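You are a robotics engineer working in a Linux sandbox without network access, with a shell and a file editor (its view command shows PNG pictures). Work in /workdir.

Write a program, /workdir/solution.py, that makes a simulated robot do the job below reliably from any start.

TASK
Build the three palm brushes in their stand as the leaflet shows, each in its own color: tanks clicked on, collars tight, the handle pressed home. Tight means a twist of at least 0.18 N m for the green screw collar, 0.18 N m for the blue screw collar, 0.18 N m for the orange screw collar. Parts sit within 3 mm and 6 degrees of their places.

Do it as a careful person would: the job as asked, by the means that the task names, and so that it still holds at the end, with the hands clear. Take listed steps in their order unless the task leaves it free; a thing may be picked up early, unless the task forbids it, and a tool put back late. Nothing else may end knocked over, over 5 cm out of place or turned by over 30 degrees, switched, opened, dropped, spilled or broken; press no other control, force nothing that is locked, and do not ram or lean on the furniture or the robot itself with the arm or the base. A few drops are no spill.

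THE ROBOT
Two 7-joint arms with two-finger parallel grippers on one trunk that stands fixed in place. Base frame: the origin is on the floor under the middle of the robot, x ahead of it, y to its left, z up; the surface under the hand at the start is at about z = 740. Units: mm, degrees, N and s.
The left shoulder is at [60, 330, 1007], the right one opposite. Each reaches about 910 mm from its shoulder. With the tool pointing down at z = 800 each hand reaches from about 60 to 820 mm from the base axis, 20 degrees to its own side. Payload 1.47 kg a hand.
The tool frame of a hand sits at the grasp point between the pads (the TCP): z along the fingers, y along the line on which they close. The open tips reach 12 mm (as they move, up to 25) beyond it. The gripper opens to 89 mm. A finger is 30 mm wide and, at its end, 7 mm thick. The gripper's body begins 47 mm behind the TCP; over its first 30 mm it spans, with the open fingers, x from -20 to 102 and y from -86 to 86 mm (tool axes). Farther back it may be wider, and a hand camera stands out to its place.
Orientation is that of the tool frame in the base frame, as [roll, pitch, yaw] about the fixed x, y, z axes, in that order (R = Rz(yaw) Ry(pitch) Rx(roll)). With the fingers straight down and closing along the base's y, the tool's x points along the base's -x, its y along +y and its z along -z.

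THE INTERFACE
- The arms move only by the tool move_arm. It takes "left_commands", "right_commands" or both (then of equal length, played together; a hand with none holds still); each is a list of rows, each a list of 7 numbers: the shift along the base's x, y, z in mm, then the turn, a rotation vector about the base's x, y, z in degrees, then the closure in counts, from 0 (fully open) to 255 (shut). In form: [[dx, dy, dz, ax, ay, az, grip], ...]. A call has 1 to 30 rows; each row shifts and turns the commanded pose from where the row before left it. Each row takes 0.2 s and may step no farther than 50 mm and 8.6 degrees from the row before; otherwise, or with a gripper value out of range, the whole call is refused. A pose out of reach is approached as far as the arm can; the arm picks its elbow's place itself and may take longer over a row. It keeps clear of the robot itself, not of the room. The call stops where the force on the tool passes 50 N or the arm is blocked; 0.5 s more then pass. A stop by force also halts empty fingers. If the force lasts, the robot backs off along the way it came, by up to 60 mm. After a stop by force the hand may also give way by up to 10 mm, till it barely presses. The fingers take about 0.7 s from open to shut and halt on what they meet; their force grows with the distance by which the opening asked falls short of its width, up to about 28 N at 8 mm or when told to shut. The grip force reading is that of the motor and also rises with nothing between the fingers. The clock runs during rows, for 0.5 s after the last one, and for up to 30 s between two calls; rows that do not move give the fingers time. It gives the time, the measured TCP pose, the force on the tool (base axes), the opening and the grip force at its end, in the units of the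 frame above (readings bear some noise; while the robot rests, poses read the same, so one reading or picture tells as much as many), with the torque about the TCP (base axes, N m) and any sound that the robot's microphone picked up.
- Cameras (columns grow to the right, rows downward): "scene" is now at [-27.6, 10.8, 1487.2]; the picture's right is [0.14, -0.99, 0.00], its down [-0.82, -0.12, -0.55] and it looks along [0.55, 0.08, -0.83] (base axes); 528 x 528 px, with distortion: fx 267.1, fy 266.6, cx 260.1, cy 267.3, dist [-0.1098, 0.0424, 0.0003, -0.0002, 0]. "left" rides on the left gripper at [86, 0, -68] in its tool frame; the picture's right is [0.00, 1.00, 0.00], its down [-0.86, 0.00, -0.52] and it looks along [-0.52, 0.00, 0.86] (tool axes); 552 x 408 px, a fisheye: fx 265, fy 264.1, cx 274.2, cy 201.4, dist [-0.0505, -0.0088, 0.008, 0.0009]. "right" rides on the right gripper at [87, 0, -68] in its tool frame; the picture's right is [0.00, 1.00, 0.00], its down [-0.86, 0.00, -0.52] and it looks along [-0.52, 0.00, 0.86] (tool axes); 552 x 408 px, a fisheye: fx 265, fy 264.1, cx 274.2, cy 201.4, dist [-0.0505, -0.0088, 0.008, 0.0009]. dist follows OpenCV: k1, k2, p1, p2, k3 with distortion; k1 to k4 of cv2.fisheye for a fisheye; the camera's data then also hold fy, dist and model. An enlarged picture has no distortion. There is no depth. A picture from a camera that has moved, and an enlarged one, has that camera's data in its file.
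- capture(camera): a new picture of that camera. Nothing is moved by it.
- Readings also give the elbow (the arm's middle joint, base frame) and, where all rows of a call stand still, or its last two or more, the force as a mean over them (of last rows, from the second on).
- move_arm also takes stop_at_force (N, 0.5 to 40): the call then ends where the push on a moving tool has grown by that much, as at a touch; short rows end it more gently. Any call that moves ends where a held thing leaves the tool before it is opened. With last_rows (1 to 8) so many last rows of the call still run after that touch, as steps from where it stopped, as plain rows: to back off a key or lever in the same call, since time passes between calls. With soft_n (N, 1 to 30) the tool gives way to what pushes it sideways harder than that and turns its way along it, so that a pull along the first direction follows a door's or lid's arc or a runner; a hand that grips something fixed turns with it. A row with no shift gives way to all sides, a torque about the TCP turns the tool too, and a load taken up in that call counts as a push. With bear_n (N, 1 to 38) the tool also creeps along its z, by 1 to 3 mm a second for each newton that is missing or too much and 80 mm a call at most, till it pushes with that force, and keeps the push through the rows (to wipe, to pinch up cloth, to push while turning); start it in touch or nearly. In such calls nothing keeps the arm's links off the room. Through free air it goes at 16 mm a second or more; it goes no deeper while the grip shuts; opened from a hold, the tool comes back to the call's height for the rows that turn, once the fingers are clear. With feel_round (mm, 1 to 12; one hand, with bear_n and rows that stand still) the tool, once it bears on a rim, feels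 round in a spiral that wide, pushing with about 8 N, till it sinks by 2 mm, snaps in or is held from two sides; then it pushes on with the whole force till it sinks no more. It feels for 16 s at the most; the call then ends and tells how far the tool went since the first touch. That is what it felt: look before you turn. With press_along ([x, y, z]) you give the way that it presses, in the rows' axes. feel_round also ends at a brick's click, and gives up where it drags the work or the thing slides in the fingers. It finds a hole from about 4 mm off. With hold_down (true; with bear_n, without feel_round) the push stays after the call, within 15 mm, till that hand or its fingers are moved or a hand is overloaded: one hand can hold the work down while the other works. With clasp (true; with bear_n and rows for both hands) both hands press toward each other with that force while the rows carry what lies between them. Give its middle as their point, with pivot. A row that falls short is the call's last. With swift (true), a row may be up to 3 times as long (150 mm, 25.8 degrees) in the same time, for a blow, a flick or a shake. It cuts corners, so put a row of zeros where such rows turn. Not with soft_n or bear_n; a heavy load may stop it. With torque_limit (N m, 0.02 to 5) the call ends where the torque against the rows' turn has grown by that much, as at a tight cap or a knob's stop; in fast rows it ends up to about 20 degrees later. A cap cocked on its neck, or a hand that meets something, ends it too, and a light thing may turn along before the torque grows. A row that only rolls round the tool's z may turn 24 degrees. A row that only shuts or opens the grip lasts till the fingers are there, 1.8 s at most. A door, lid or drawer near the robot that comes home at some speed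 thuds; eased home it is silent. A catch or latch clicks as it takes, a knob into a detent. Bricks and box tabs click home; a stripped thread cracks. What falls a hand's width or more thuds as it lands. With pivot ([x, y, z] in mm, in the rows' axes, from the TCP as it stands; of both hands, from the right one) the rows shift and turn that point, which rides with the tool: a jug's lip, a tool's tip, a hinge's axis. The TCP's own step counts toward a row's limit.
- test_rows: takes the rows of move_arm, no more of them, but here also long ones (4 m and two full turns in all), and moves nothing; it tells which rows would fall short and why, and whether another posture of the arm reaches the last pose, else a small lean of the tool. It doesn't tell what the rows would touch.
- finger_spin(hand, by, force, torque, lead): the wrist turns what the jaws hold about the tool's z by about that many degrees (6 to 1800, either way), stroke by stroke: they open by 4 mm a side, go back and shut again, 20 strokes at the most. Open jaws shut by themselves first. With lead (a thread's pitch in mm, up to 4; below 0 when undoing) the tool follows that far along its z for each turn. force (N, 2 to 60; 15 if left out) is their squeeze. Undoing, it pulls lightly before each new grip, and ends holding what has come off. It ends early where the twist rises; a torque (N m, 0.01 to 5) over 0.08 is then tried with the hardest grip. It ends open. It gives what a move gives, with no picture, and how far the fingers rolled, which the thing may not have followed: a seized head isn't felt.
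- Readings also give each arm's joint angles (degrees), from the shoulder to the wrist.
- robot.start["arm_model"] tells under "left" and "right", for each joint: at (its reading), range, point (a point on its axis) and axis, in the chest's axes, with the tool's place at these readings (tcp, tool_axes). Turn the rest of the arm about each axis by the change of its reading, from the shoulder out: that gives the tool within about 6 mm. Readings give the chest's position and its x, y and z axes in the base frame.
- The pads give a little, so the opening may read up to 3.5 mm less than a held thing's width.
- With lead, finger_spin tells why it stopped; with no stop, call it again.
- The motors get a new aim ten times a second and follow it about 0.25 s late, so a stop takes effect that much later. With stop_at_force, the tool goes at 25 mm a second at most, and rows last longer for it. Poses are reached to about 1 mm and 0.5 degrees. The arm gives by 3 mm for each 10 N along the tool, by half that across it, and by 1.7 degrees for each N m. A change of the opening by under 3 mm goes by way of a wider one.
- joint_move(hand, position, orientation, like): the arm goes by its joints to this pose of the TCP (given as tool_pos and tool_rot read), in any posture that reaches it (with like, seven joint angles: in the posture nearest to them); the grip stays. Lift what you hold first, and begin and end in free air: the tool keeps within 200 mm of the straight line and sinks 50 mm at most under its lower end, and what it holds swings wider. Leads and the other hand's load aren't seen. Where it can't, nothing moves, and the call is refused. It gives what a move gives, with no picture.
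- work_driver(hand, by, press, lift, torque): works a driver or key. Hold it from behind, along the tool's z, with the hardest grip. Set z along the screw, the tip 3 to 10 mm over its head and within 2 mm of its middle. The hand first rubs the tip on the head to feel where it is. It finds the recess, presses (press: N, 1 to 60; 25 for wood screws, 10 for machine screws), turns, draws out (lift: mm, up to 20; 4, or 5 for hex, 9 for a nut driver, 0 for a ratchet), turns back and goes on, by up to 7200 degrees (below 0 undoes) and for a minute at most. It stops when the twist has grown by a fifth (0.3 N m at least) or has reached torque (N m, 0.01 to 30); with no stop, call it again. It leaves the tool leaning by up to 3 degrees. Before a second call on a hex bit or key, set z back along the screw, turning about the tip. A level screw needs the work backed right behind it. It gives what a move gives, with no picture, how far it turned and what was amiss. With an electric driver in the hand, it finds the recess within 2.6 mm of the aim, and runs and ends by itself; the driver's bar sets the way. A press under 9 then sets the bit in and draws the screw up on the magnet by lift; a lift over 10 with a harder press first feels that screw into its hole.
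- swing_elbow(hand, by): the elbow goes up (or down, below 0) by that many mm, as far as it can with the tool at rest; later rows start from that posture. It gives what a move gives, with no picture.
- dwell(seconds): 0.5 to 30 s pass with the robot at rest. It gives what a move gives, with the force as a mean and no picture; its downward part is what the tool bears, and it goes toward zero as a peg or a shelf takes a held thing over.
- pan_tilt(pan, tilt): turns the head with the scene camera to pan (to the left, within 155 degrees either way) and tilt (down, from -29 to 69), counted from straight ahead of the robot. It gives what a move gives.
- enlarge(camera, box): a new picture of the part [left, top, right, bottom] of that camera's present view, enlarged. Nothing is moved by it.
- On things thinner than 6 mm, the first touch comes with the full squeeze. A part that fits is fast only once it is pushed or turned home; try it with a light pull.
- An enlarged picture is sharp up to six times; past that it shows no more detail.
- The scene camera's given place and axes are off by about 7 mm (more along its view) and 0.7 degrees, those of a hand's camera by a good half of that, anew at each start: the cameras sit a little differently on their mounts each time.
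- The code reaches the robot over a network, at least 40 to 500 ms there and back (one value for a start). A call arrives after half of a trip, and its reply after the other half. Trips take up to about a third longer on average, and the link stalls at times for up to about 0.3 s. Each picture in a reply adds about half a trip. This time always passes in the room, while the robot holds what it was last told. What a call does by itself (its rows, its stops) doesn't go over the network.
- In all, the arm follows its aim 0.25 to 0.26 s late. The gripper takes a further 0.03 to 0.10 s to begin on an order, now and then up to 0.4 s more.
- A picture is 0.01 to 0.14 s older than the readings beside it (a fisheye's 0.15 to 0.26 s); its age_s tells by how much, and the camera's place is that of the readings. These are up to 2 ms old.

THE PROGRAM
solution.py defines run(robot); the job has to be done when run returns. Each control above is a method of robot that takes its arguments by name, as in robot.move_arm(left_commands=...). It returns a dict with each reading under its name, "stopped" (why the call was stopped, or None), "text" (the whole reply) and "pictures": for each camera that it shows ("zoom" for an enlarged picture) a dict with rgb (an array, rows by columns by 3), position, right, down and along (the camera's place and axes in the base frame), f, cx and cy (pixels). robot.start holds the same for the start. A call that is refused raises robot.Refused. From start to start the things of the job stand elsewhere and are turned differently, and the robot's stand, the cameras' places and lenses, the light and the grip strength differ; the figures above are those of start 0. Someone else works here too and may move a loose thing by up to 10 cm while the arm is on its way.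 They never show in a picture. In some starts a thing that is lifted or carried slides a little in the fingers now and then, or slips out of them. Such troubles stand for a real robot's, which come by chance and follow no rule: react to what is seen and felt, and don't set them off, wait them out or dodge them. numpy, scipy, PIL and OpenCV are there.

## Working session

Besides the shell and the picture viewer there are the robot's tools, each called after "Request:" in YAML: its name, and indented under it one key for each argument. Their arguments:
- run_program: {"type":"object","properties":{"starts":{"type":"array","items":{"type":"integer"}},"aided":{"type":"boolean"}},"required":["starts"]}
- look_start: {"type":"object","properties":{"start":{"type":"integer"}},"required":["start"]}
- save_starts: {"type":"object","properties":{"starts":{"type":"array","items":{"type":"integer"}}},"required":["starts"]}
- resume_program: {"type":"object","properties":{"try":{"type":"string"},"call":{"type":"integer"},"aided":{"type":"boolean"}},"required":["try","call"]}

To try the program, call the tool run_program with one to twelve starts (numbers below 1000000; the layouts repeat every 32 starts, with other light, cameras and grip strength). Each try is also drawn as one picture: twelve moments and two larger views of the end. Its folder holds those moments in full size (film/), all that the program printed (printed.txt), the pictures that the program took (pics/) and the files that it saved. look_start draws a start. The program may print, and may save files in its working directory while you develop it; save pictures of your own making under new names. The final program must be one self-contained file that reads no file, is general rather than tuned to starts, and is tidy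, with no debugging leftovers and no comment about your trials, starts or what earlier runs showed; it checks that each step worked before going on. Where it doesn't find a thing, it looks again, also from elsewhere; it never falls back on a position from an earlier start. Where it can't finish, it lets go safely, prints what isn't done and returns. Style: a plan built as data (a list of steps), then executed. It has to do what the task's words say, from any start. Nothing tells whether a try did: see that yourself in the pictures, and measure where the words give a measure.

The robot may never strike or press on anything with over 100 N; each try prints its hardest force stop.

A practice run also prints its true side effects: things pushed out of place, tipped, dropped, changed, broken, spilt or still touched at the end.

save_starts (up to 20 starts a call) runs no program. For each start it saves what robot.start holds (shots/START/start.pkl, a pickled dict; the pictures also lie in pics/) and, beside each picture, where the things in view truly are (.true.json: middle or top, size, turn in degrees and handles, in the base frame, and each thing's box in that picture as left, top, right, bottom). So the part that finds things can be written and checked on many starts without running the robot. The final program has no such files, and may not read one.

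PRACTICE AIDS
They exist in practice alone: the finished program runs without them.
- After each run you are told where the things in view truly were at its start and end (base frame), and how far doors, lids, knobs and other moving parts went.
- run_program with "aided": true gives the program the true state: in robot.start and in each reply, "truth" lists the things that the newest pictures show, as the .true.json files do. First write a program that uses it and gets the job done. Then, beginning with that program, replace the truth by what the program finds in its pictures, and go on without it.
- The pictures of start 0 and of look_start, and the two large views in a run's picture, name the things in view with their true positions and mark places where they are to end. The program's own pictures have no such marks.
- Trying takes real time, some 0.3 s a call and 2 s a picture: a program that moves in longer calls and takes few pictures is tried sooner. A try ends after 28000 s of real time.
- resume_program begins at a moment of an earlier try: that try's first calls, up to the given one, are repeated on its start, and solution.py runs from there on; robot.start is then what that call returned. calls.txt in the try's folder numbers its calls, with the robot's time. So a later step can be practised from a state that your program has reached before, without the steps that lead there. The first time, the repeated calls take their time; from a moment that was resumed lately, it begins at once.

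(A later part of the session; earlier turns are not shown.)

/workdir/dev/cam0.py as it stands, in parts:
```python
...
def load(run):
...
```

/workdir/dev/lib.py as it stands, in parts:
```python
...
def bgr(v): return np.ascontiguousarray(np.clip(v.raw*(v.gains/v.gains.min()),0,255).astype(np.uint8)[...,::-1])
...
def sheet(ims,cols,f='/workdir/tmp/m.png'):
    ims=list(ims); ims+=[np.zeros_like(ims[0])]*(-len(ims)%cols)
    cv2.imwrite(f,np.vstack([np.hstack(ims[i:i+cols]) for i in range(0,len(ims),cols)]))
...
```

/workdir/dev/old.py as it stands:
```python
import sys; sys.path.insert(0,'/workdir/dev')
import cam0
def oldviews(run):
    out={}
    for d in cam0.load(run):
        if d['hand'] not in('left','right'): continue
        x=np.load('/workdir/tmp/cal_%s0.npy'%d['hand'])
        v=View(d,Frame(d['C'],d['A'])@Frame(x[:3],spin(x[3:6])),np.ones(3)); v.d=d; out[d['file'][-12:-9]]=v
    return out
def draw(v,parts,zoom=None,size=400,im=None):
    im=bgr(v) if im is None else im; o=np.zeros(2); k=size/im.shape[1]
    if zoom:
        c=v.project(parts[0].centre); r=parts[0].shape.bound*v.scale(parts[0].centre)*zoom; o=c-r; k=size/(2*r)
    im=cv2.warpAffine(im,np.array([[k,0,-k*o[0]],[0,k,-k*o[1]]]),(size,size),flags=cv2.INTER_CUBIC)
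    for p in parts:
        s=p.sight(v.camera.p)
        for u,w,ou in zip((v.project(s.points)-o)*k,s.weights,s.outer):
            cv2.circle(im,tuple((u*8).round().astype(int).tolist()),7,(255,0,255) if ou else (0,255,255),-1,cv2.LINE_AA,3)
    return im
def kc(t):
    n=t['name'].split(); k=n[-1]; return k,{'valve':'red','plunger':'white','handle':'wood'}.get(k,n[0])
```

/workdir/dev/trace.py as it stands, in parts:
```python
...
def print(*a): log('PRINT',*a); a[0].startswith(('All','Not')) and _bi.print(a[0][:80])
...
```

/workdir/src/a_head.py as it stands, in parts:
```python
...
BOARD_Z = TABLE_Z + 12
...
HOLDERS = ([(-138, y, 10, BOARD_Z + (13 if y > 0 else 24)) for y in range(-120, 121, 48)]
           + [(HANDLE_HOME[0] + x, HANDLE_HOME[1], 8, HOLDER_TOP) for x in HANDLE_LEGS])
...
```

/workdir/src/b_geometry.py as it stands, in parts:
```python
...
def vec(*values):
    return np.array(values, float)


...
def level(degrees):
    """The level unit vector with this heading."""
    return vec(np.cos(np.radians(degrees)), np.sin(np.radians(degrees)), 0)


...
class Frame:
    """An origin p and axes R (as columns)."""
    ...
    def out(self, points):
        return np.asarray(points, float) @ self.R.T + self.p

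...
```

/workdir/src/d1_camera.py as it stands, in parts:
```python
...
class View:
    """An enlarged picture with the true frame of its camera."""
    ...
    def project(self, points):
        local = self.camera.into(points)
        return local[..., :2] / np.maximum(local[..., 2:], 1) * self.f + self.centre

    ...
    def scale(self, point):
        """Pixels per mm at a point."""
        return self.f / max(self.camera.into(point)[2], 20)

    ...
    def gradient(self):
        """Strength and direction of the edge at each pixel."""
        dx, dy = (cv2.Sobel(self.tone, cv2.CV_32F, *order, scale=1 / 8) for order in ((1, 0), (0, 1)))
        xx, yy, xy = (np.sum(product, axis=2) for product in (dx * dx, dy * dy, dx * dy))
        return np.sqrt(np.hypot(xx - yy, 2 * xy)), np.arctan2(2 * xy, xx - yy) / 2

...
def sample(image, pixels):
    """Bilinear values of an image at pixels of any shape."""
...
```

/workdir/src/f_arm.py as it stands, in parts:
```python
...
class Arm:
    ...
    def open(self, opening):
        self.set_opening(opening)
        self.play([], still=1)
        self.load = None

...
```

View /workdir/tmp/m.png

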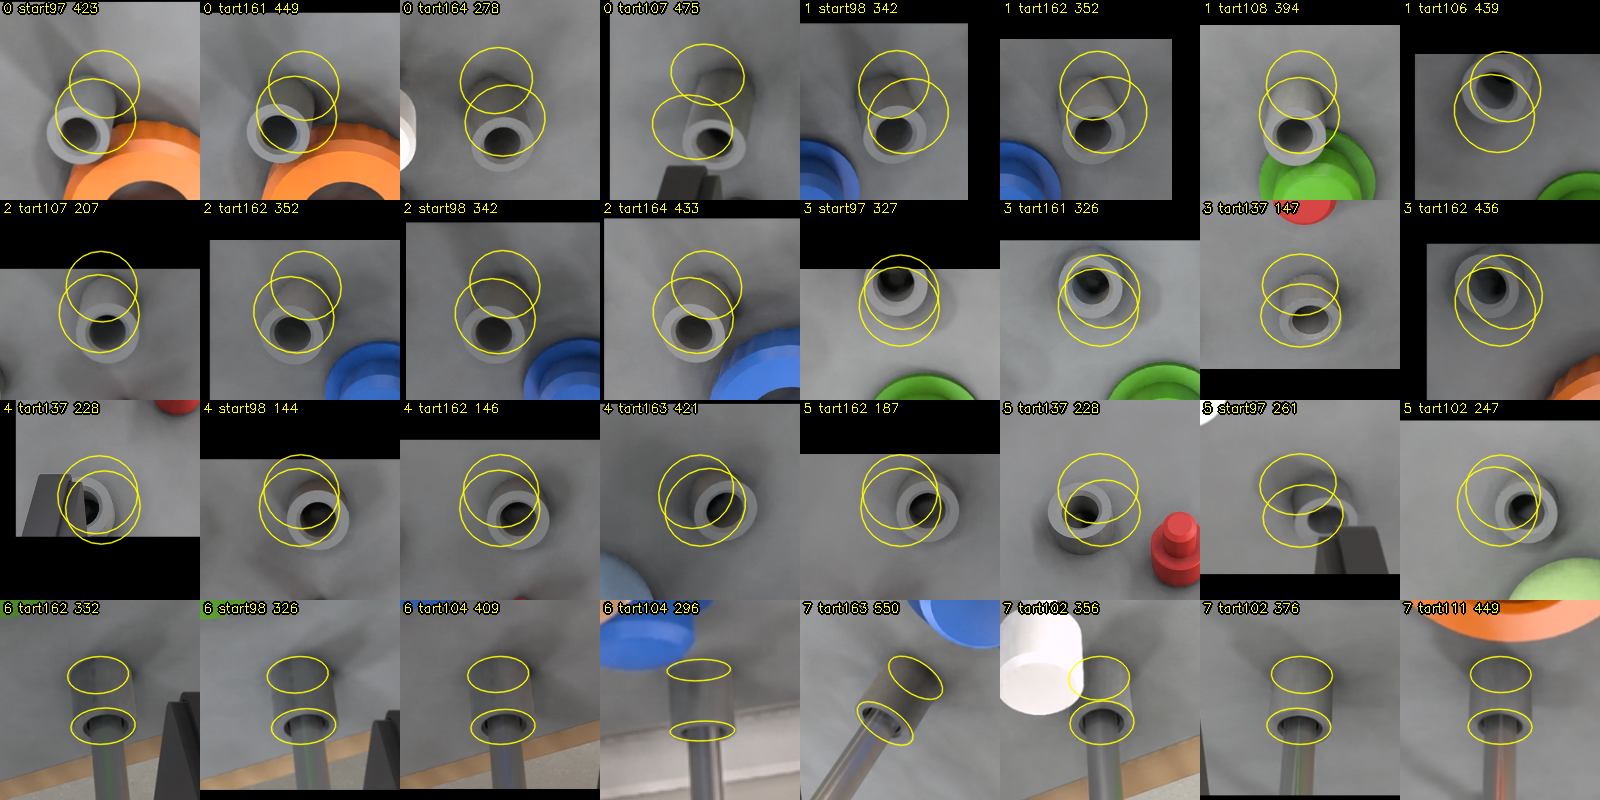

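```bash
cd /workdir && cat > dev/posts2.py <<'EOF'
exec(open('/workdir/dev/lib.py').read())
from scipy.optimize import minimize
D=pickle.load(open('/workdir/tmp/posts.pkl','rb'))
ring=np.array([level(a) for a in range(0,360,8)])
ims=[]
for i in range(6):
    V=[(View(d[2],Frame(d[3],d[4]),d[5]),Frame(d[6],d[7])) for d in D if d[0]==i]
    G=[cv2.GaussianBlur(np.minimum(v.gradient[0],.05),(0,0),1) for v,_ in V]
    def cost(q):
        x,y,h,ro,ri=q
        return -sum(sample(g,v.project(st.out(vec(x,y,BOARD_Z+h)+r*ring))).mean() for (v,st),g in zip(V,G) for r in (ro,ri))
    y0=HOLDERS[i][1]
    q=min(([x,y,h,7.9,4.4] for x in np.arange(-150,-134,1.) for y in y0+np.arange(-8,9,1.) for h in range(8,28,2)),key=cost)
    q=minimize(cost,q,method='Nelder-Mead',options=dict(initial_simplex=np.vstack([q,q+np.eye(5)*.5]))).x
    print(i,q.round(2).tolist(),cost(q))
    x,y,h,ro,ri=q
    for v,st in V:
        c=st.out([x,y,BOARD_Z+h/2]); px=v.project(c); k=200/(40*v.scale(c))
        M=np.array([[k,0,100-k*px[0]],[0,k,100-k*px[1]]]); im=cv2.warpAffine(bgr(v),M,(200,200))
        for z,r in ((0,ro),(h,ro),(h,ri)):
            for p in v.project(st.out(vec(x,y,BOARD_Z+z)+r*ring))@M[:,:2].T+M[:,2]: cv2.circle(im,tuple(np.int32(p)),1,(0,255,255),-1)
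        ims.append(im)
sheet(ims,8)
EOF
python3 dev/posts2.py; cat dev/mock.py
```

```text
0 [-142.73, -115.15, 23.97, 8.0, 4.5] -0.3580077
1 [-142.9, -69.05, 23.59, 8.07, 4.55] -0.32940206
2 [-144.51, -22.57, 19.84, 8.26, 4.68] -0.33270422
3 [-142.89, 23.01, 9.6, 8.02, 4.48] -0.32469422
4 [-140.92, 68.02, 16.12, 7.74, 4.41] -0.30276567
5 [-142.77, 114.83, 10.8, 7.99, 4.5] -0.34292132
exec(open('/workdir/dev/lib.py').read())
import traceback
VERB='-v' in sys.argv
def layout(rng,stand):
    parts=[Part('handle','wood',stand@Frame(HANDLE_HOME,spin([rng.uniform(-6,6),0,0])),1)]
    posts=[Block(stand@Frame([x,y,top-15]),(r,15)) for x,y,r,top in RINGS+HOLDERS]+parts[0].blocks()
    for kind in STACK:
        for c in COLORS:
            while True:
                u=rng.random(); tilt=0
                if kind in('valve','plunger','tank') and u<.3: tilt={'valve':90,'plunger':81,'tank':90}[kind]
                elif kind=='tank' and u<.5: tilt=180
                elif '-hard' in sys.argv and u>.85: tilt=180
                p=stand.out([rng.uniform(-175,150),rng.uniform(-395,470),0])
                g=grounds_near(stand,p,SHAPES[kind].bound)
                if len(g)>1 or g[0]==PLATE_Z: continue
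                q=Part(kind,OWN_COLORS.get(kind,c),Frame.along(p,spin(level(rng.uniform(0,360))*tilt)@UP),1)
                q=q.shifted(vec(*p[:2],g[0])-vec(*q.centre[:2],q.bottom))
                if kind not in('valve','plunger') and tilt==0 and rng.random()<.3:
                    R=SHAPES[kind].pieces[0].profile[:,0].max(); t=rng.uniform(np.degrees(np.arcsin(6.2/R)),np.degrees(np.arcsin(11.5/R))-8*(kind=='tank'))
                    e=rng.choice([0,0,0,180,180,180,90,-90]); n=level(e); at=vec(*BOARD.centre,0)+n*[*BOARD.half,0]+level(e+90)*[*BOARD.half,0]*rng.uniform(-.9,.9)
                    fr=Frame(stand.out(at)+n*(12/np.tan(np.radians(t))-R)+UP*TABLE_Z); q=q.at(fr.turned(level(e+90)*t,fr.p+n*R))
                elif tilt in(90,81) and rng.random()<.6:
                    e=rng.choice([0,180]); n=level(e); q=q.shifted(vec(0,0,TABLE_Z-q.bottom)); q=q.shifted(n*(rng.uniform(0,20)+155-((q.corners-stand.out([-38,0,0]))@n).min()))
                if clearance(posts+[b for o in parts for b in o.blocks()],BASE,q.balls())>12: parts.append(q); break
    return parts
class Fake:
    class Refused(Exception): pass
    def __init__(s,seed):
        s.start=pickle.load(open(f'/workdir/shots/{seed%16}/start.pkl','rb')); rng=np.random.default_rng(seed)
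        s.stand=Stand(Frame([rng.choice([458,508,558,608]),rng.uniform(-50,100),0])); s.parts=layout(rng,s.stand)
        s.leaflet=s.stand@Frame([215,rng.uniform(-150,150),TABLE_Z],spin(UP*rng.uniform(-8,8))@spin([0,27,0]))
        s.r={k:v for k,v in s.start.items() if k!='pictures'}; l=Link(s); s.a={n:Arm(l,n) for n in('left','right')}; s.held={}; s.jm=0
        for a in s.a.values(): a.q=a.joints; a.w=88.5
    def reply(s,stopped=None):
        for n,a in s.a.items():
            s.r.update({n+'_tool_pos':a.aim.p,n+'_tool_rot':Rotation.from_matrix(a.aim.R).as_euler('xyz',degrees=True),n+'_joint angles':a.q,n+'_gripper_width':a.w,n+'_ft_torque':[0,0,.5*(len(s.held)==2)],n+'_contact_force':[0,0,0]})
        return dict(s.r,stopped=stopped,text='heard: snap'*any(h[0].fitting.snaps for h in s.held.values()))
    def hit(s,n,a):
        mine=s.held.get(n,(None,))[0]
        for p in s.parts:
            if p is not mine and norm(p.centre-a.aim.p)<200:
                c=clearance(p.blocks(),a.aim,hand_balls(a.w))
                if c<-1: print('   HIT',n,p,round(c,1))
        if a.aim.p[2]<950 and min(b.aim.p[2] for b in s.a.values() if b is not a)<950:
            o=[b for b in s.a.values() if b is not a][0]; c=clearance([Cluster(o.aim,hand_balls(o.w))],a.aim,hand_balls(a.w))
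            if c<2: print('   HANDS',round(c,1))
    def move_arm(s,**k):
        for n,a in s.a.items():
            for row in k.get(n+'_commands',[]):
                f=3 if k.get('swift') else 1; roll=norm(np.cross(row[3:6],a.aim.axis))<.05 and norm(row[:3])<.01
                if norm(row[:3])>50*f or norm(row[3:6])>max(8.6*f,24*roll): raise s.Refused(str(row))
                a.aim=Frame(a.aim.p+row[:3],spin(row[3:6])@a.aim.R); q=a.chain.solve(a.q,a.aim,30)
                s.r['clock']+=max(.2,norm(row[:3])/25*('stop_at_force' in k))
                if q is None or q[3]<15 or np.abs(q).max()>175: print('   UNREACH',n,q)
                else: a.q=q
                w=float(np.clip((252-row[6])/2.83,0,88.5))
                if n in s.held and w>a.w+1:
                    p,rel=s.held.pop(n)
                    if rel and p.shape.round and p.tilt>30: p.__dict__=p.shifted(UP*(max(grounds_near(s.stand,p.centre,0))-p.bottom)).__dict__
                    if p.tilt<1 and abs(p.bottom-p.fitting.seat-p.fitting.drop+p.fitting.push)<1: p.__dict__=p.shifted(UP*(p.fitting.seat-p.bottom)).__dict__; p.fixed=1
                    if getattr(p,'fixed',0) and p.kind=='collar' and rel is None: p.__dict__=p.shifted(UP*(max(830,p.bottom-2.6)-p.bottom)).__dict__; p.fixed=1
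                if n not in s.held and w<a.w-1:
                    c=[(b.width,id(p),p) for p in s.parts for b in p.fitting.bands for h in np.linspace(b.low+.5,b.high-.5,9) for x,y,z in [a.aim.into(p.frame.out([0,0,h]))] if abs(x)<15 and abs(y)<6 and -38<z-tip_reach(b.width)<0 and w<b.width<a.w]
                    c=[(np.ptp(e[m,1]),0,p) for p in s.parts if p.shape.round and abs(p.frame.axis@a.aim.R[:,1])>.03 for e in [a.aim.into(p.frame.out(p.shape.edges[:,:3]))] for m in [(abs(e[:,0])<13)&(abs(e[:,1])<a.w/2)&(abs(e[:,2]-tip_reach(20)+19)<19)] if m.sum()>20] or c
                    if c: a.w,_,p=max(c); s.held[n]=p,None if getattr(p,'fixed',0) else a.aim.inverse()@p.frame
                if n not in s.held: a.w=w
                elif s.held[n][1]: p,rel=s.held[n]; p.__dict__=p.at(a.aim@rel).__dict__
                s.hit(n,a)
        s.r['clock']+=.8
        return s.reply()
    def test_rows(s,**k): return dict(text='every row is in reach',stopped=None)
    def joint_move(s,hand,position,orientation,like):
        a=s.a[hand]; a.aim=Frame(position,Rotation.from_euler('xyz',orientation,degrees=True).as_matrix()); a.q=vec(*like); s.jm+=1; s.r['clock']+=4
        if hand in s.held: print('   joint move with load')
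        return s.reply()
def _fs(s): s.park(*s.arms); r=s.link.robot; s.bench=Bench(r.stand,COLORS,r.leaflet); s.bench.loose=[r.parts[0]]
def _sv(s): s.park(*s.arms); s.bench.loose=[p.at(p.frame) for p in s.link.robot.parts if not getattr(p,'fixed',0)]
def _ex(s,arm,p):
    q=min((q for q in s.link.robot.parts if str(q)==str(p)),key=lambda q:norm(q.centre-p.centre)); q=q.at(q.frame); s.bench.loose[s.bench.loose.index(p)]=q; return q
def _cal(s,side):
    arm=[a for a in s.arms if a.side==side][0]
    for yaw,lean,d,y in CALIBRATION_VIEWS:
        if not s.hover(arm,s.bench.stand.out([0,y*arm.outward,PLATE_Z]),d,[yaw*arm.outward],lean): print('   no cal view',yaw)
Scout.find_stand=_fs; Scout.survey=_sv; Scout.calibrate=_cal; Scout.calibrate_head=lambda s:None
Scout.search_round=Scout.inspect=Scout.follow_stand=lambda *a:None; Scout.examine=_ex; Scout.seated=lambda s,v,seat,*a:seat; Arm.look=lambda *a,**k:1
in_fingers=lambda v,t,p:p
_g=Job.grip
def grip(s,part,g):
    if VERB or part.tilt>10: print(f"  {s.link.readings['clock']:.0f} {part} tilt {part.tilt:.0f} {g.arm.side} lean {angle(g.tool.axis,-UP):.0f} skew {angle(g.tool.axis,-part.frame.axis):.0f} cost {g.cost:.0f} cpu {time.process_time()-T0:.0f}") if VERB else 0
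    s.link.robot.picks=getattr(s.link.robot,'picks',0)+1
    return _g(s,part,g)
Job.grip=grip
def drag(s,part,g):
    print('   DRAG',part,part.tilt); p=min(s.link.robot.parts,key=lambda p:norm(p.centre-part.centre)); p.__dict__=p.shifted(g.way).__dict__; s.bench.loose.remove(part)
Job.drag=drag
for seed in [int(a) for a in sys.argv[1:] if a.isdigit()]:
    r=Fake(seed); T0=time.process_time()
    try: run(r)
    except Trouble as e: print('  TROUBLE',e)
    print(seed,r.stand.p,'clock',round(r.r['clock']),'picks',r.picks,'jm',r.jm,'cpu',round(time.process_time()-T0))
```

View /workdir/tmp/m.png

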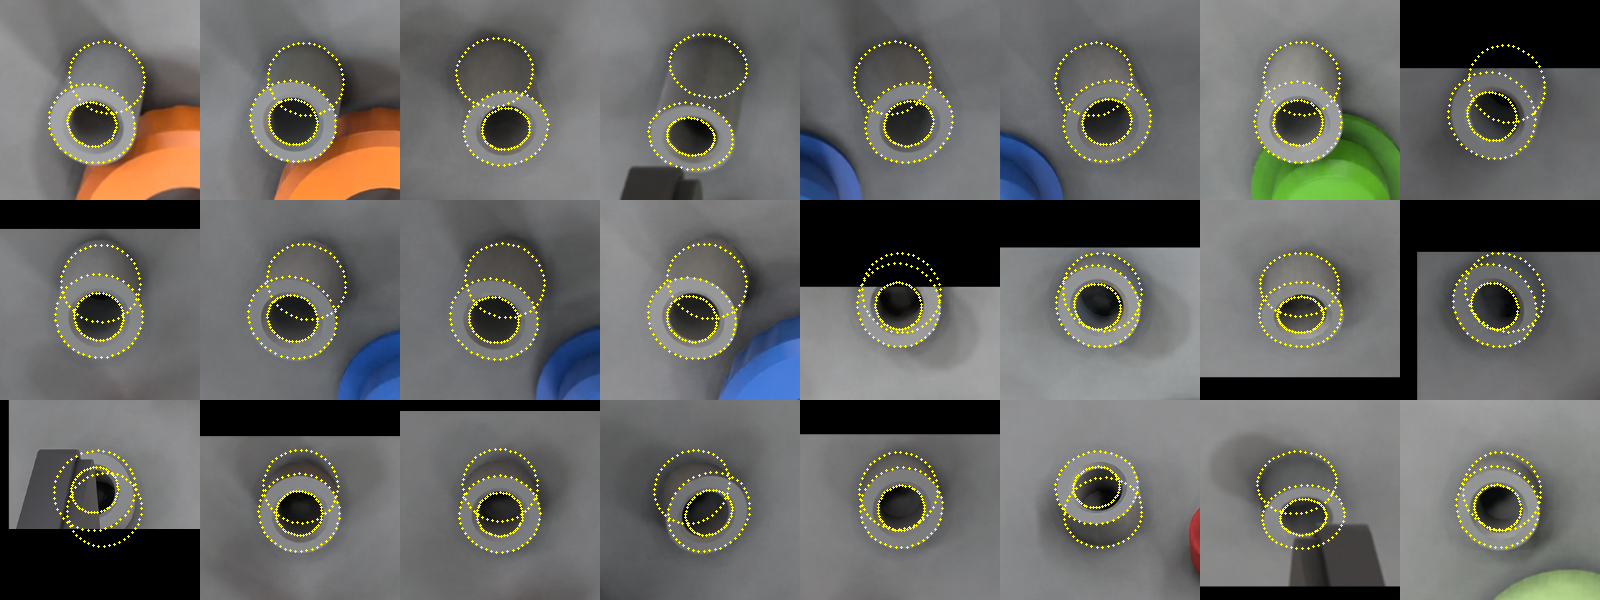

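```bash
cd /workdir && wc -l src/*.py && cat src/a_head.py
```

```text
    56 src/a_head.py
    98 src/b_geometry.py
   121 src/c1_shapes.py
   143 src/c2_kit.py
   199 src/d1_camera.py
   132 src/d2_stand.py
   210 src/d3_fit.py
    97 src/d4_survey.py
    86 src/e_room.py
   443 src/f_arm.py
    97 src/g_bench.py
   238 src/h_plan.py
   229 src/i_scout.py
   413 src/j_job.py
  2562 total
"""Build three palm brushes in their stand and press the carrying handle home.

The head camera surveys the table. Each hand calibrates its own camera on the stand's
color dots and then measures every part, on the table, in its fingers and in its place,
by fitting the part's outline to the picture. Parts that lean, lie or stand on their
head are first set upright. Units: mm, degrees, N, N m.
"""
import itertools
import re
from collections import Counter, namedtuple
from functools import cached_property, lru_cache

import cv2
import numpy as np
from numpy.linalg import norm
from scipy.optimize import least_squares
from scipy.spatial.distance import cdist
from scipy.spatial.transform import Rotation

COLORS = ("green", "blue", "orange")

# Heights in the base frame.
TABLE_Z = 740.0
BOARD_Z = TABLE_Z + 12
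PLATE_Z = BOARD_Z + 10

# The kit, in the stand's frame: origin under the middle seat, x away from the robot.
SEAT_PITCH = 86.0
DOT_AREA = 630.0
Surface = namedtuple("Surface", "centre half top")
PLATE = Surface((12, 0), (54, 130), PLATE_Z)
BOARD = Surface((-38, 0), (155, 385), BOARD_Z)
TABLE = Surface((160, 300), (400, 715), TABLE_Z)
LEAFLET_SIZE, LEAFLET_LEAN = (420.0, 297.0), 27.0
SOCKET_X, SOCKET_TOP = 53.0, PLATE_Z + 14
HANDLE_HOME, HOLDER_TOP = (-38.0, -350.0, BOARD_Z), BOARD_Z + 16
HANDLE_LEGS, BAR_HEIGHT = (-42.0, 42.0), 18.0
# The stand's rings and sockets, and the board's holders: x, y, radius and top.
RINGS = ([(0, y * SEAT_PITCH, 31, PLATE_Z + 10) for y in (-1, 0, 1)]
         + [(SOCKET_X, y, 9, SOCKET_TOP) for y in HANDLE_LEGS])
HOLDERS = ([(-138, y, 10, BOARD_Z + (13 if y > 0 else 24)) for y in range(-120, 121, 48)]
           + [(HANDLE_HOME[0] + x, HANDLE_HOME[1], 8, HOLDER_TOP) for x in HANDLE_LEGS])


class Trouble(Exception):
    """Something did not work out; the step may be tried again."""


def attempt(words, action, *arguments):
    """Do something; if there is trouble, say so and give False."""
    try:
        action(*arguments)
    except Trouble as trouble:
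        print(f"{words}: {trouble}")
        return False
    return True
```

```bash
cd /workdir && cat src/j_job.py
```

```text
# ------------------------------------------------------------------ the work

PITCH = 3.0
COLLAR_TRAVEL = 5.0
PRESS_FORCE = 18.0
TWIST_AIM = 0.45            # well above the 0.18 N m asked for
HOLD_Z, HOLD_LEAN, HOLD_DEPTH = PLATE_Z + 49, 78.0, 14.0
TURN_LEAN, TURN_SWING = 8.0, 16.0


class Job:
    """The steps of the plan."""

    def __init__(self, robot):
        self.link = Link(robot)
        self.arms = [Arm(self.link, side) for side in ("left", "right")]
        self.scout = Scout(self.link, self.arms)
        self.done = set()
        self.taken_at = None    # the tool's frame where the last part was picked up

    @property
    def bench(self):
        return self.scout.bench

    def bring(self, arm, tool, opening, *then):
        """Take an empty hand to the standoff of a tool frame, if there is a way."""
        route = arm.route(standoff(tool), self.scout.obstacles(arm), opening, (tool, *then))
        if route:
            arm.set_opening(opening)
            arm.travel(route)
        return bool(route)

    def approach(self, part, grasps):
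        """Go to the first grasp of a loose part that can be reached. Gives the part as seen there and the grasp."""
        for looks in itertools.count():
            options, nearest = itertools.tee(itertools.islice(grasps(part), 12))
            for grasp in nearest if looks else ():
                there, here = standoff(grasp.tool), grasp.arm.aim
                if norm(there.p - here.p) < 15 and norm(rotvec(there.R @ here.R.T)) < 20:
                    return part, grasp
            for grasp in options:
                arm = grasp.arm
                if grasp.blind and not looks:
                    arm = next(self.scout.hovering(part.centre, 200), arm)
                    break
                self.scout.make_way(arm)
                if self.bring(arm, grasp.tool, grasp.opening, grasp.tool.shifted(grasp.way)):
                    if grasp.blind or looks > 2:
                        return part, grasp
                    break
            else:
                return part, None
            part = self.scout.examine(arm, part)

    def set_aside(self, arm):
        """Put the held part on a free spot, turned as it is, or else back where it came from."""
        load = arm.load.at(arm.aim @ arm.load.frame)
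        tools = [arm.aim.shifted(spot - [*load.centre[:2], load.bottom]) for spot in self.bench.free_spots(load.centre)]
        for tool in tools * load.shape.round + [self.taken_at]:
            route = arm.route(tool.shifted(UP * LIFT), self.scout.obstacles(arm), then=(tool, standoff(tool)))
            if route:
                arm.travel(route)
                break
        else:
            arm.feel_way(tool.shifted(UP * LIFT))
        arm.trim(tool.shifted(UP * LIFT))
        arm.shift(-UP * (LIFT + 3), step=3, stop_at_force=4)
        self.bench.loose.append(arm.load.at(arm.tool @ arm.load.frame))
        arm.back_off()

    def drag(self, part, grasp):
        """Press lightly on a part and pull it along."""
        arm = grasp.arm
        arm.close_in(grasp.tool.shifted(UP * 3))
        unloaded = arm.force[2]
        for _ in range(10):
            if arm.force[2] < unloaded + 2:
                arm.shift(-UP * 0.7, still=3)
        arm.shift(grasp.way, step=4, stop_at_force=7)
        arm.shift(UP * 5, still=3)
        arm.back_off()
        self.bench.loose.remove(part)
        self.scout.search_round(part.centre + grasp.way, 90, 220, sides=2)
        if any(map(part.matches, self.bench.loose)):
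            arm.barred.append(standoff(grasp.tool))
            raise Trouble(f"the {part} did not follow the fingers")

    def free_up(self, part):
        """Move a part that cannot be grasped properly, or else one of its neighbours."""
        bench = self.bench
        near = [other for other in bench.loose
                if (other.shape.round or other.tilt > 80) and norm(other.centre - part.centre) < 110]
        for other in sorted(near, key=lambda other: norm(other.centre - part.centre)):
            planner = Planner(bench, self.arms, other)
            other, grasp = self.approach(other, planner.any_grasps)
            if grasp:
                self.grip(other, grasp)
                return self.set_aside(grasp.arm)
            other, grasp = self.approach(other, planner.drags)
            if grasp:
                return self.drag(other, grasp)
        bench.loose = [other for other in bench.loose if not other.overlaps(part)]
        self.scout.mirages.append(part)
        raise Trouble(f"there is no way to grasp the {part}")

    def grip(self, part, grasp):
        arm = grasp.arm
        arm.set_opening(grasp.opening)
        arm.move(standoff(grasp.tool))
        arm.close_in(grasp.tool)
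        self.taken_at = arm.tool
        arm.shut()
        self.bench.loose.remove(part)
        if not -3.5 < arm.opening - grasp.width < 2.5:
            arm.open(grasp.opening)
            arm.barred.append(standoff(grasp.tool))
            raise Trouble(f"the fingers missed the {part}")
        held = part.at(self.taken_at.inverse() @ part.frame)
        arm.load = held.shifted(-held.waist * [0, 1, 0]).facing(vec(0, -1, 0))
        if arm.shift(UP * LIFT, step=10):
            raise Trouble(f"the {part} did not come along")
        arm.engaged = False

    def measure_load(self, arm):
        tool = arm.tool
        part = arm.load.at(tool @ arm.load.frame)
        if arm.opening < 6:
            raise Trouble(f"the {part} slipped out")
        found = in_fingers(arm.look(part.centre, part.shape.bound + 18), tool, part)
        if found.score < 0.25:
            raise Trouble(f"the {part} is not seen in the fingers")
        arm.load = found.at(tool.inverse() @ found.frame).facing(vec(0, -1, 0))

    def put(self, planner, arm):
        """Put the held part in its seat or, failing that, down in a better way. Gives how it was put."""
        held_up = 0
        for carried in range(8):
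            placing = next(planner.placings(arm), None)
            if placing is None or placing.purpose != "seat" and not carried:
                arm.in_vain.append((arm.load.kind, arm.load.frame.axis))
            if placing is None:
                raise Trouble(f"there is no place for the {arm.load}")
            if not attempt(f"carry the {arm.load}", arm.travel, placing.route):
                self.measure_load(arm)
                continue
            self.measure_load(arm)
            tool = placing.goal.frame @ arm.load.frame.inverse()
            if norm(tool.p - placing.tool.p) > 3 or norm(rotvec(tool.R @ placing.tool.R.T)) > 4:
                continue
            arm.move(Frame([*tool.p[:2], arm.aim.p[2]], tool.R))
            hover = arm.aim
            if self.insert(arm, tool, placing.fitting, held_up > 0) if placing.fitting else self.set_down(arm, tool):
                arm.back_off(still=3)
                return placing
            arm.move(hover, step=10, still=3)
            self.measure_load(arm)
            held_up += 1
            if held_up > (2 if placing.fitting else 0):
                break
        raise Trouble(f"the {arm.load} does not go down")

    def set_down(self, arm, tool):
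        """Lower the load till it stands on the ground. Gives whether it got that far."""
        if not arm.move(tool.shifted(UP * 6), step=5, stop_at_force=4, still=1):
            arm.trim(tool.shifted(UP * 6), within=0.8)
            arm.shift(-UP * 7.5, step=2.5, stop_at_force=4, still=1)
        return arm.tool.p[2] - tool.p[2] < 5

    def insert(self, arm, tool, fitting, by_feel):
        """Lower the load into its place, the hand going to this tool frame. Gives whether it went in."""

        def is_in():
            return self.link.snapped if fitting.snaps else arm.tool.p[2] - tool.p[2] < 2.2

        entry = fitting.mouth - fitting.seat - fitting.drop + 4
        self.link.snapped = None if fitting.snaps else self.link.snapped
        if arm.move(tool.shifted(UP * entry), step=5, stop_at_force=4, still=1):
            return is_in()
        arm.trim(tool.shifted(UP * entry))
        stopped = arm.shift(-UP * (entry + fitting.push), step=2.5, stop_at_force=fitting.force, still=1)
        if not stopped and not is_in():
            onward = vec(*np.clip(0.25 * arm.force[:2], -1, 1), -5 if fitting.snaps else -2.5)
            arm.shift(onward, step=2.5, stop_at_force=fitting.force / 2, still=1)
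        if by_feel and not is_in() and arm.opening > 6:
            arm.play([], still=3, bear_n=fitting.force, feel_round=3, press_along=[0, 0, -1])
        return is_in()

    def install(self, kind, brush):
        bench = self.bench
        for _ in range(7):
            seat = bench.seat(kind, brush)
            if not any(str(part) == str(seat) for part in bench.loose):
                self.scout.survey()
            alike = [part for part in bench.loose if str(part) == str(seat)]
            if not alike:
                self.check(*COLORS)
                raise Trouble(f"the {seat} was not found")
            planner = Planner(bench, self.arms, seat)
            part = min(alike, key=lambda part: norm(part.centre - seat.centre) + 5 * part.tilt)
            part, grasp = self.approach(part, planner.grasps)
            if grasp is None:
                self.free_up(part)
                continue
            self.grip(part, grasp)
            placing = self.put(planner, grasp.arm)
            if placing.purpose != "seat":
                bench.loose.append(placing.goal)
                bench.stops.append(placing.goal.centre)
                continue
            part = self.scout.seated(grasp.arm, seat)
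            if part is None:
                raise Trouble(f"the {seat} does not sit right")
            bench.built[kind, brush] = part
            for arm in self.arms:
                arm.in_vain, arm.barred = [], []
            return
        raise Trouble(f"the {seat} could not be set upright")

    def reach_over(self, part):
        """Bring the open fingers of the nearer hand down on both sides of a part in the stand."""
        band = part.fitting.bands[0]
        place = part.frame.p + UP * (max(band.low + 3, band.high - 18) + tip_reach(band.width))
        for arm in sorted(self.arms, key=lambda arm: norm(part.centre - arm.shoulder)):
            self.scout.make_way(arm)
            tools = [Frame(place, axes @ skewed(0)) for axes in end_frames("seat", part)]
            for tool in sorted(tools, key=arm.effort):
                if (room_for(self.bench.blocks(), tool, band.width + 4, band.width + 10) > 0
                        and self.bring(arm, tool, band.width + 10)):
                    arm.close_in(tool)
                    return arm, tool
        raise Trouble(f"the {part} is out of reach")

    def press(self, part):
        """Grip a part in the stand and push it down."""
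        arm, _ = self.reach_over(part)
        arm.shut()
        arm.shift(-UP * 14, step=2, stop_at_force=PRESS_FORCE, still=1)
        arm.back_off(still=3)
        return arm

    def click(self, brush):
        """Press a tank or the handle home again that has not been heard to snap, or has popped off since."""
        top = [part for part in self.bench.stack(brush) if part.shape.radius > 20][-1]
        if not self.scout.seated(self.press(top), top):
            raise Trouble(f"the {top} does not go down")
        self.bench.clicked[brush] = True

    def screw(self, brush):
        """Run a collar down its thread, pressing it so that the brush stays still."""
        collar = self.bench.built["collar", brush]
        down = collar.shifted(UP * (collar.fitting.seat - COLLAR_TRAVEL - collar.bottom))
        width, travel = collar.fitting.bands[0].width, collar.bottom - down.bottom
        arm, grip = self.reach_over(collar)
        turned = 0
        while turned < travel / PITCH * 360 - 30:
            arm.roll(arm.roll_room(1))
            arm.trim(Frame(grip.p - UP * min(turned / 360 * PITCH, travel), arm.aim.R), within=0.6)
            arm.shut()
            if abs(arm.opening - width) > 2.5:
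                raise Trouble(f"the fingers missed the {collar}")
            stroke = arm.roll_room(-1)
            if arm.roll(-stroke, wait=3, bear_n=5):
                raise Trouble(f"the {collar} does not turn")
            turned += stroke
            arm.open(width + 10)
        arm.roll(arm.roll_room(1) / 2)
        arm.back_off(still=3)
        self.bench.built["collar", brush] = down
        if not self.scout.seated(arm, down):
            self.bench.built["collar", brush] = collar
            raise Trouble(f"the {collar} did not go down")

    def hold_tank(self, arm, tool):
        """Close on a tank, in the gap between the brush head and the collar."""
        width = FITTINGS["tank"].bands[0].width
        arm.close_in(tool)
        for _ in range(4):
            arm.trim(tool)
            arm.open(width + 9)
            arm.set_opening(width - 2)
            arm.play([], still=3)
            excess = arm.opening - width
            if excess < 0.8:
                arm.shut()
                return
            arm.open(width + 15)
            tool = tool.shifted(UP * (1.5 if excess > 4.5 else -1.5))
        raise Trouble("the tank cannot be held")

    def tighten(self, brush):
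        """One hand holds the tank from the side while the other one turns the collar tight."""
        bench, collar = self.bench, self.bench.built["collar", brush]
        turner, holder = sorted(self.arms, key=lambda arm: norm(collar.centre - arm.shoulder))
        width, ahead = collar.fitting.bands[0].width, bench.stand.yaw
        axis = (collar.centre + bench.built["head", brush].centre) / 2
        hold = Frame([*axis[:2], HOLD_Z], downward(ahead, HOLD_LEAN, ahead)) @ Frame([0, 0, -HOLD_DEPTH])
        grip = Frame([*axis[:2], collar.bottom + 3.5], downward(ahead, TURN_LEAN, ahead + 180))
        grip = grip @ Frame([0, 0, -tip_reach(width)])
        first, last = (grip.turned(UP * way * TURN_SWING, axis) for way in (1, -1))
        self.scout.park(turner)
        if not self.bring(holder, hold, 62):
            raise Trouble(f"the {brush} tank is out of reach")
        self.hold_tank(holder, hold)
        if not self.bring(turner, first, width + 11, last):
            raise Trouble(f"the {collar} is out of reach")
        twist = 0
        for _ in range(25):
            turner.close_in(first)
            turner.shut()
            turned = 0
            while twist < TWIST_AIM and turned < 2 * TURN_SWING:
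                step = 2 if twist > 0.1 else 4
                turner.play([turner.aim.turned(-UP * step, axis)], still=1)
                twist, turned = turner.twist, turned + step
            if twist >= TWIST_AIM:
                break
            turner.open(width + 11)
        turner.back_off()
        holder.back_off(still=2)
        seated = self.scout.seated(turner, collar)
        self.scout.park(turner, holder)
        if twist < TWIST_AIM or not seated:
            raise Trouble(f"the {collar} did not get tight")

    def clear_hands(self):
        """Put down what the hands hold and take them out of the way."""
        arms = sorted(self.arms, key=lambda arm: -arm.aim.p[2])
        for arm in arms:
            if arm.load and arm.play([], still=3) is None and arm.opening < 6:
                arm.open(20)
            if arm.load:
                self.set_aside(arm)
            elif arm.engaged:
                arm.back_off()
        self.scout.park(*arms)

    def check(self, *brushes):
        """Look at the stand and at what is built in it."""
        self.scout.follow_stand()
        for brush in brushes:
            self.scout.inspect(brush)

    def recover(self, step):
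        """After trouble, clear the hands and look at what may have changed."""
        self.clear_hands()
        if step.arguments:
            self.check(*[step.brush] * (step.action is not Job.install or bool(self.bench.missing())))

    def is_done(self, step):
        if step.action is Job.install:
            return bool(self.bench) and step.arguments in self.bench.built
        if step.action is Job.click:
            return bool(self.bench) and self.bench.clicked.get(step.brush)
        return step in self.done

    def do(self, step):
        self.link.snapped = None
        try:
            step.action(self, *step.arguments)
            self.done.add(step)
        finally:
            if self.link.snapped is not None:
                self.bench.clicked[step.brush] = self.link.snapped


# ------------------------------------------------------------------ the plan

ATTEMPTS = 8


class Step(namedtuple("Step", "words action arguments", defaults=[()])):
    def __str__(self):
        return self.words.format(*self.arguments)

    @property
    def brush(self):
        return next((argument for argument in self.arguments if argument in COLORS), None)

    def needs(self, earlier):
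        return None in (self.brush, earlier.brush) or self.brush == earlier.brush


PLAN = [
    Step("find the stand", lambda job: job.scout.find_stand()),
    Step("calibrate the left camera", lambda job: job.scout.calibrate("left")),
    Step("calibrate the right camera", lambda job: job.scout.calibrate("right")),
    Step("calibrate the head camera", lambda job: job.scout.calibrate_head()),
    Step("survey the parts", lambda job: job.scout.survey()),
    *(Step("put in the {} of the {} brush", Job.install, (kind, brush)) for kind in STACK[:3] for brush in COLORS),
    *(Step("click on the {} tank", Job.click, (brush,)) for brush in COLORS),
    *(Step("put in the {} of the {} brush", Job.install, (kind, brush)) for kind in STACK[3:] for brush in COLORS),
    *(Step("screw down the {} collar", Job.screw, (brush,)) for brush in COLORS),
    *(Step("tighten the {} collar", Job.tighten, (brush,)) for brush in COLORS),
    Step("check the brushes", lambda job: job.check(*COLORS)),
    Step("put in the {}", Job.install, ("handle", None)),
    Step("press the handle home", Job.click, (None,)),
    Step("check the handle", lambda job: job.check(None)),
]


def run(robot):
    job, attempts = Job(robot), Counter()
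    while True:
        left = [step for step in PLAN if not job.is_done(step)]
        step = next((step for i, step in enumerate(left)
                     if attempts[step] < ATTEMPTS and not any(map(step.needs, left[:i]))), None)
        if step is None:
            break
        attempts[step] += 1
        if not attempt(step, job.do, step) and not any(attempt("recover", job.recover, step) for _ in range(3)):
            break
    attempt("clear the hands", job.clear_hands)
    print("Not done: " + "; ".join(map(str, left)) if left else "All three brushes are built and the handle is home.")
```

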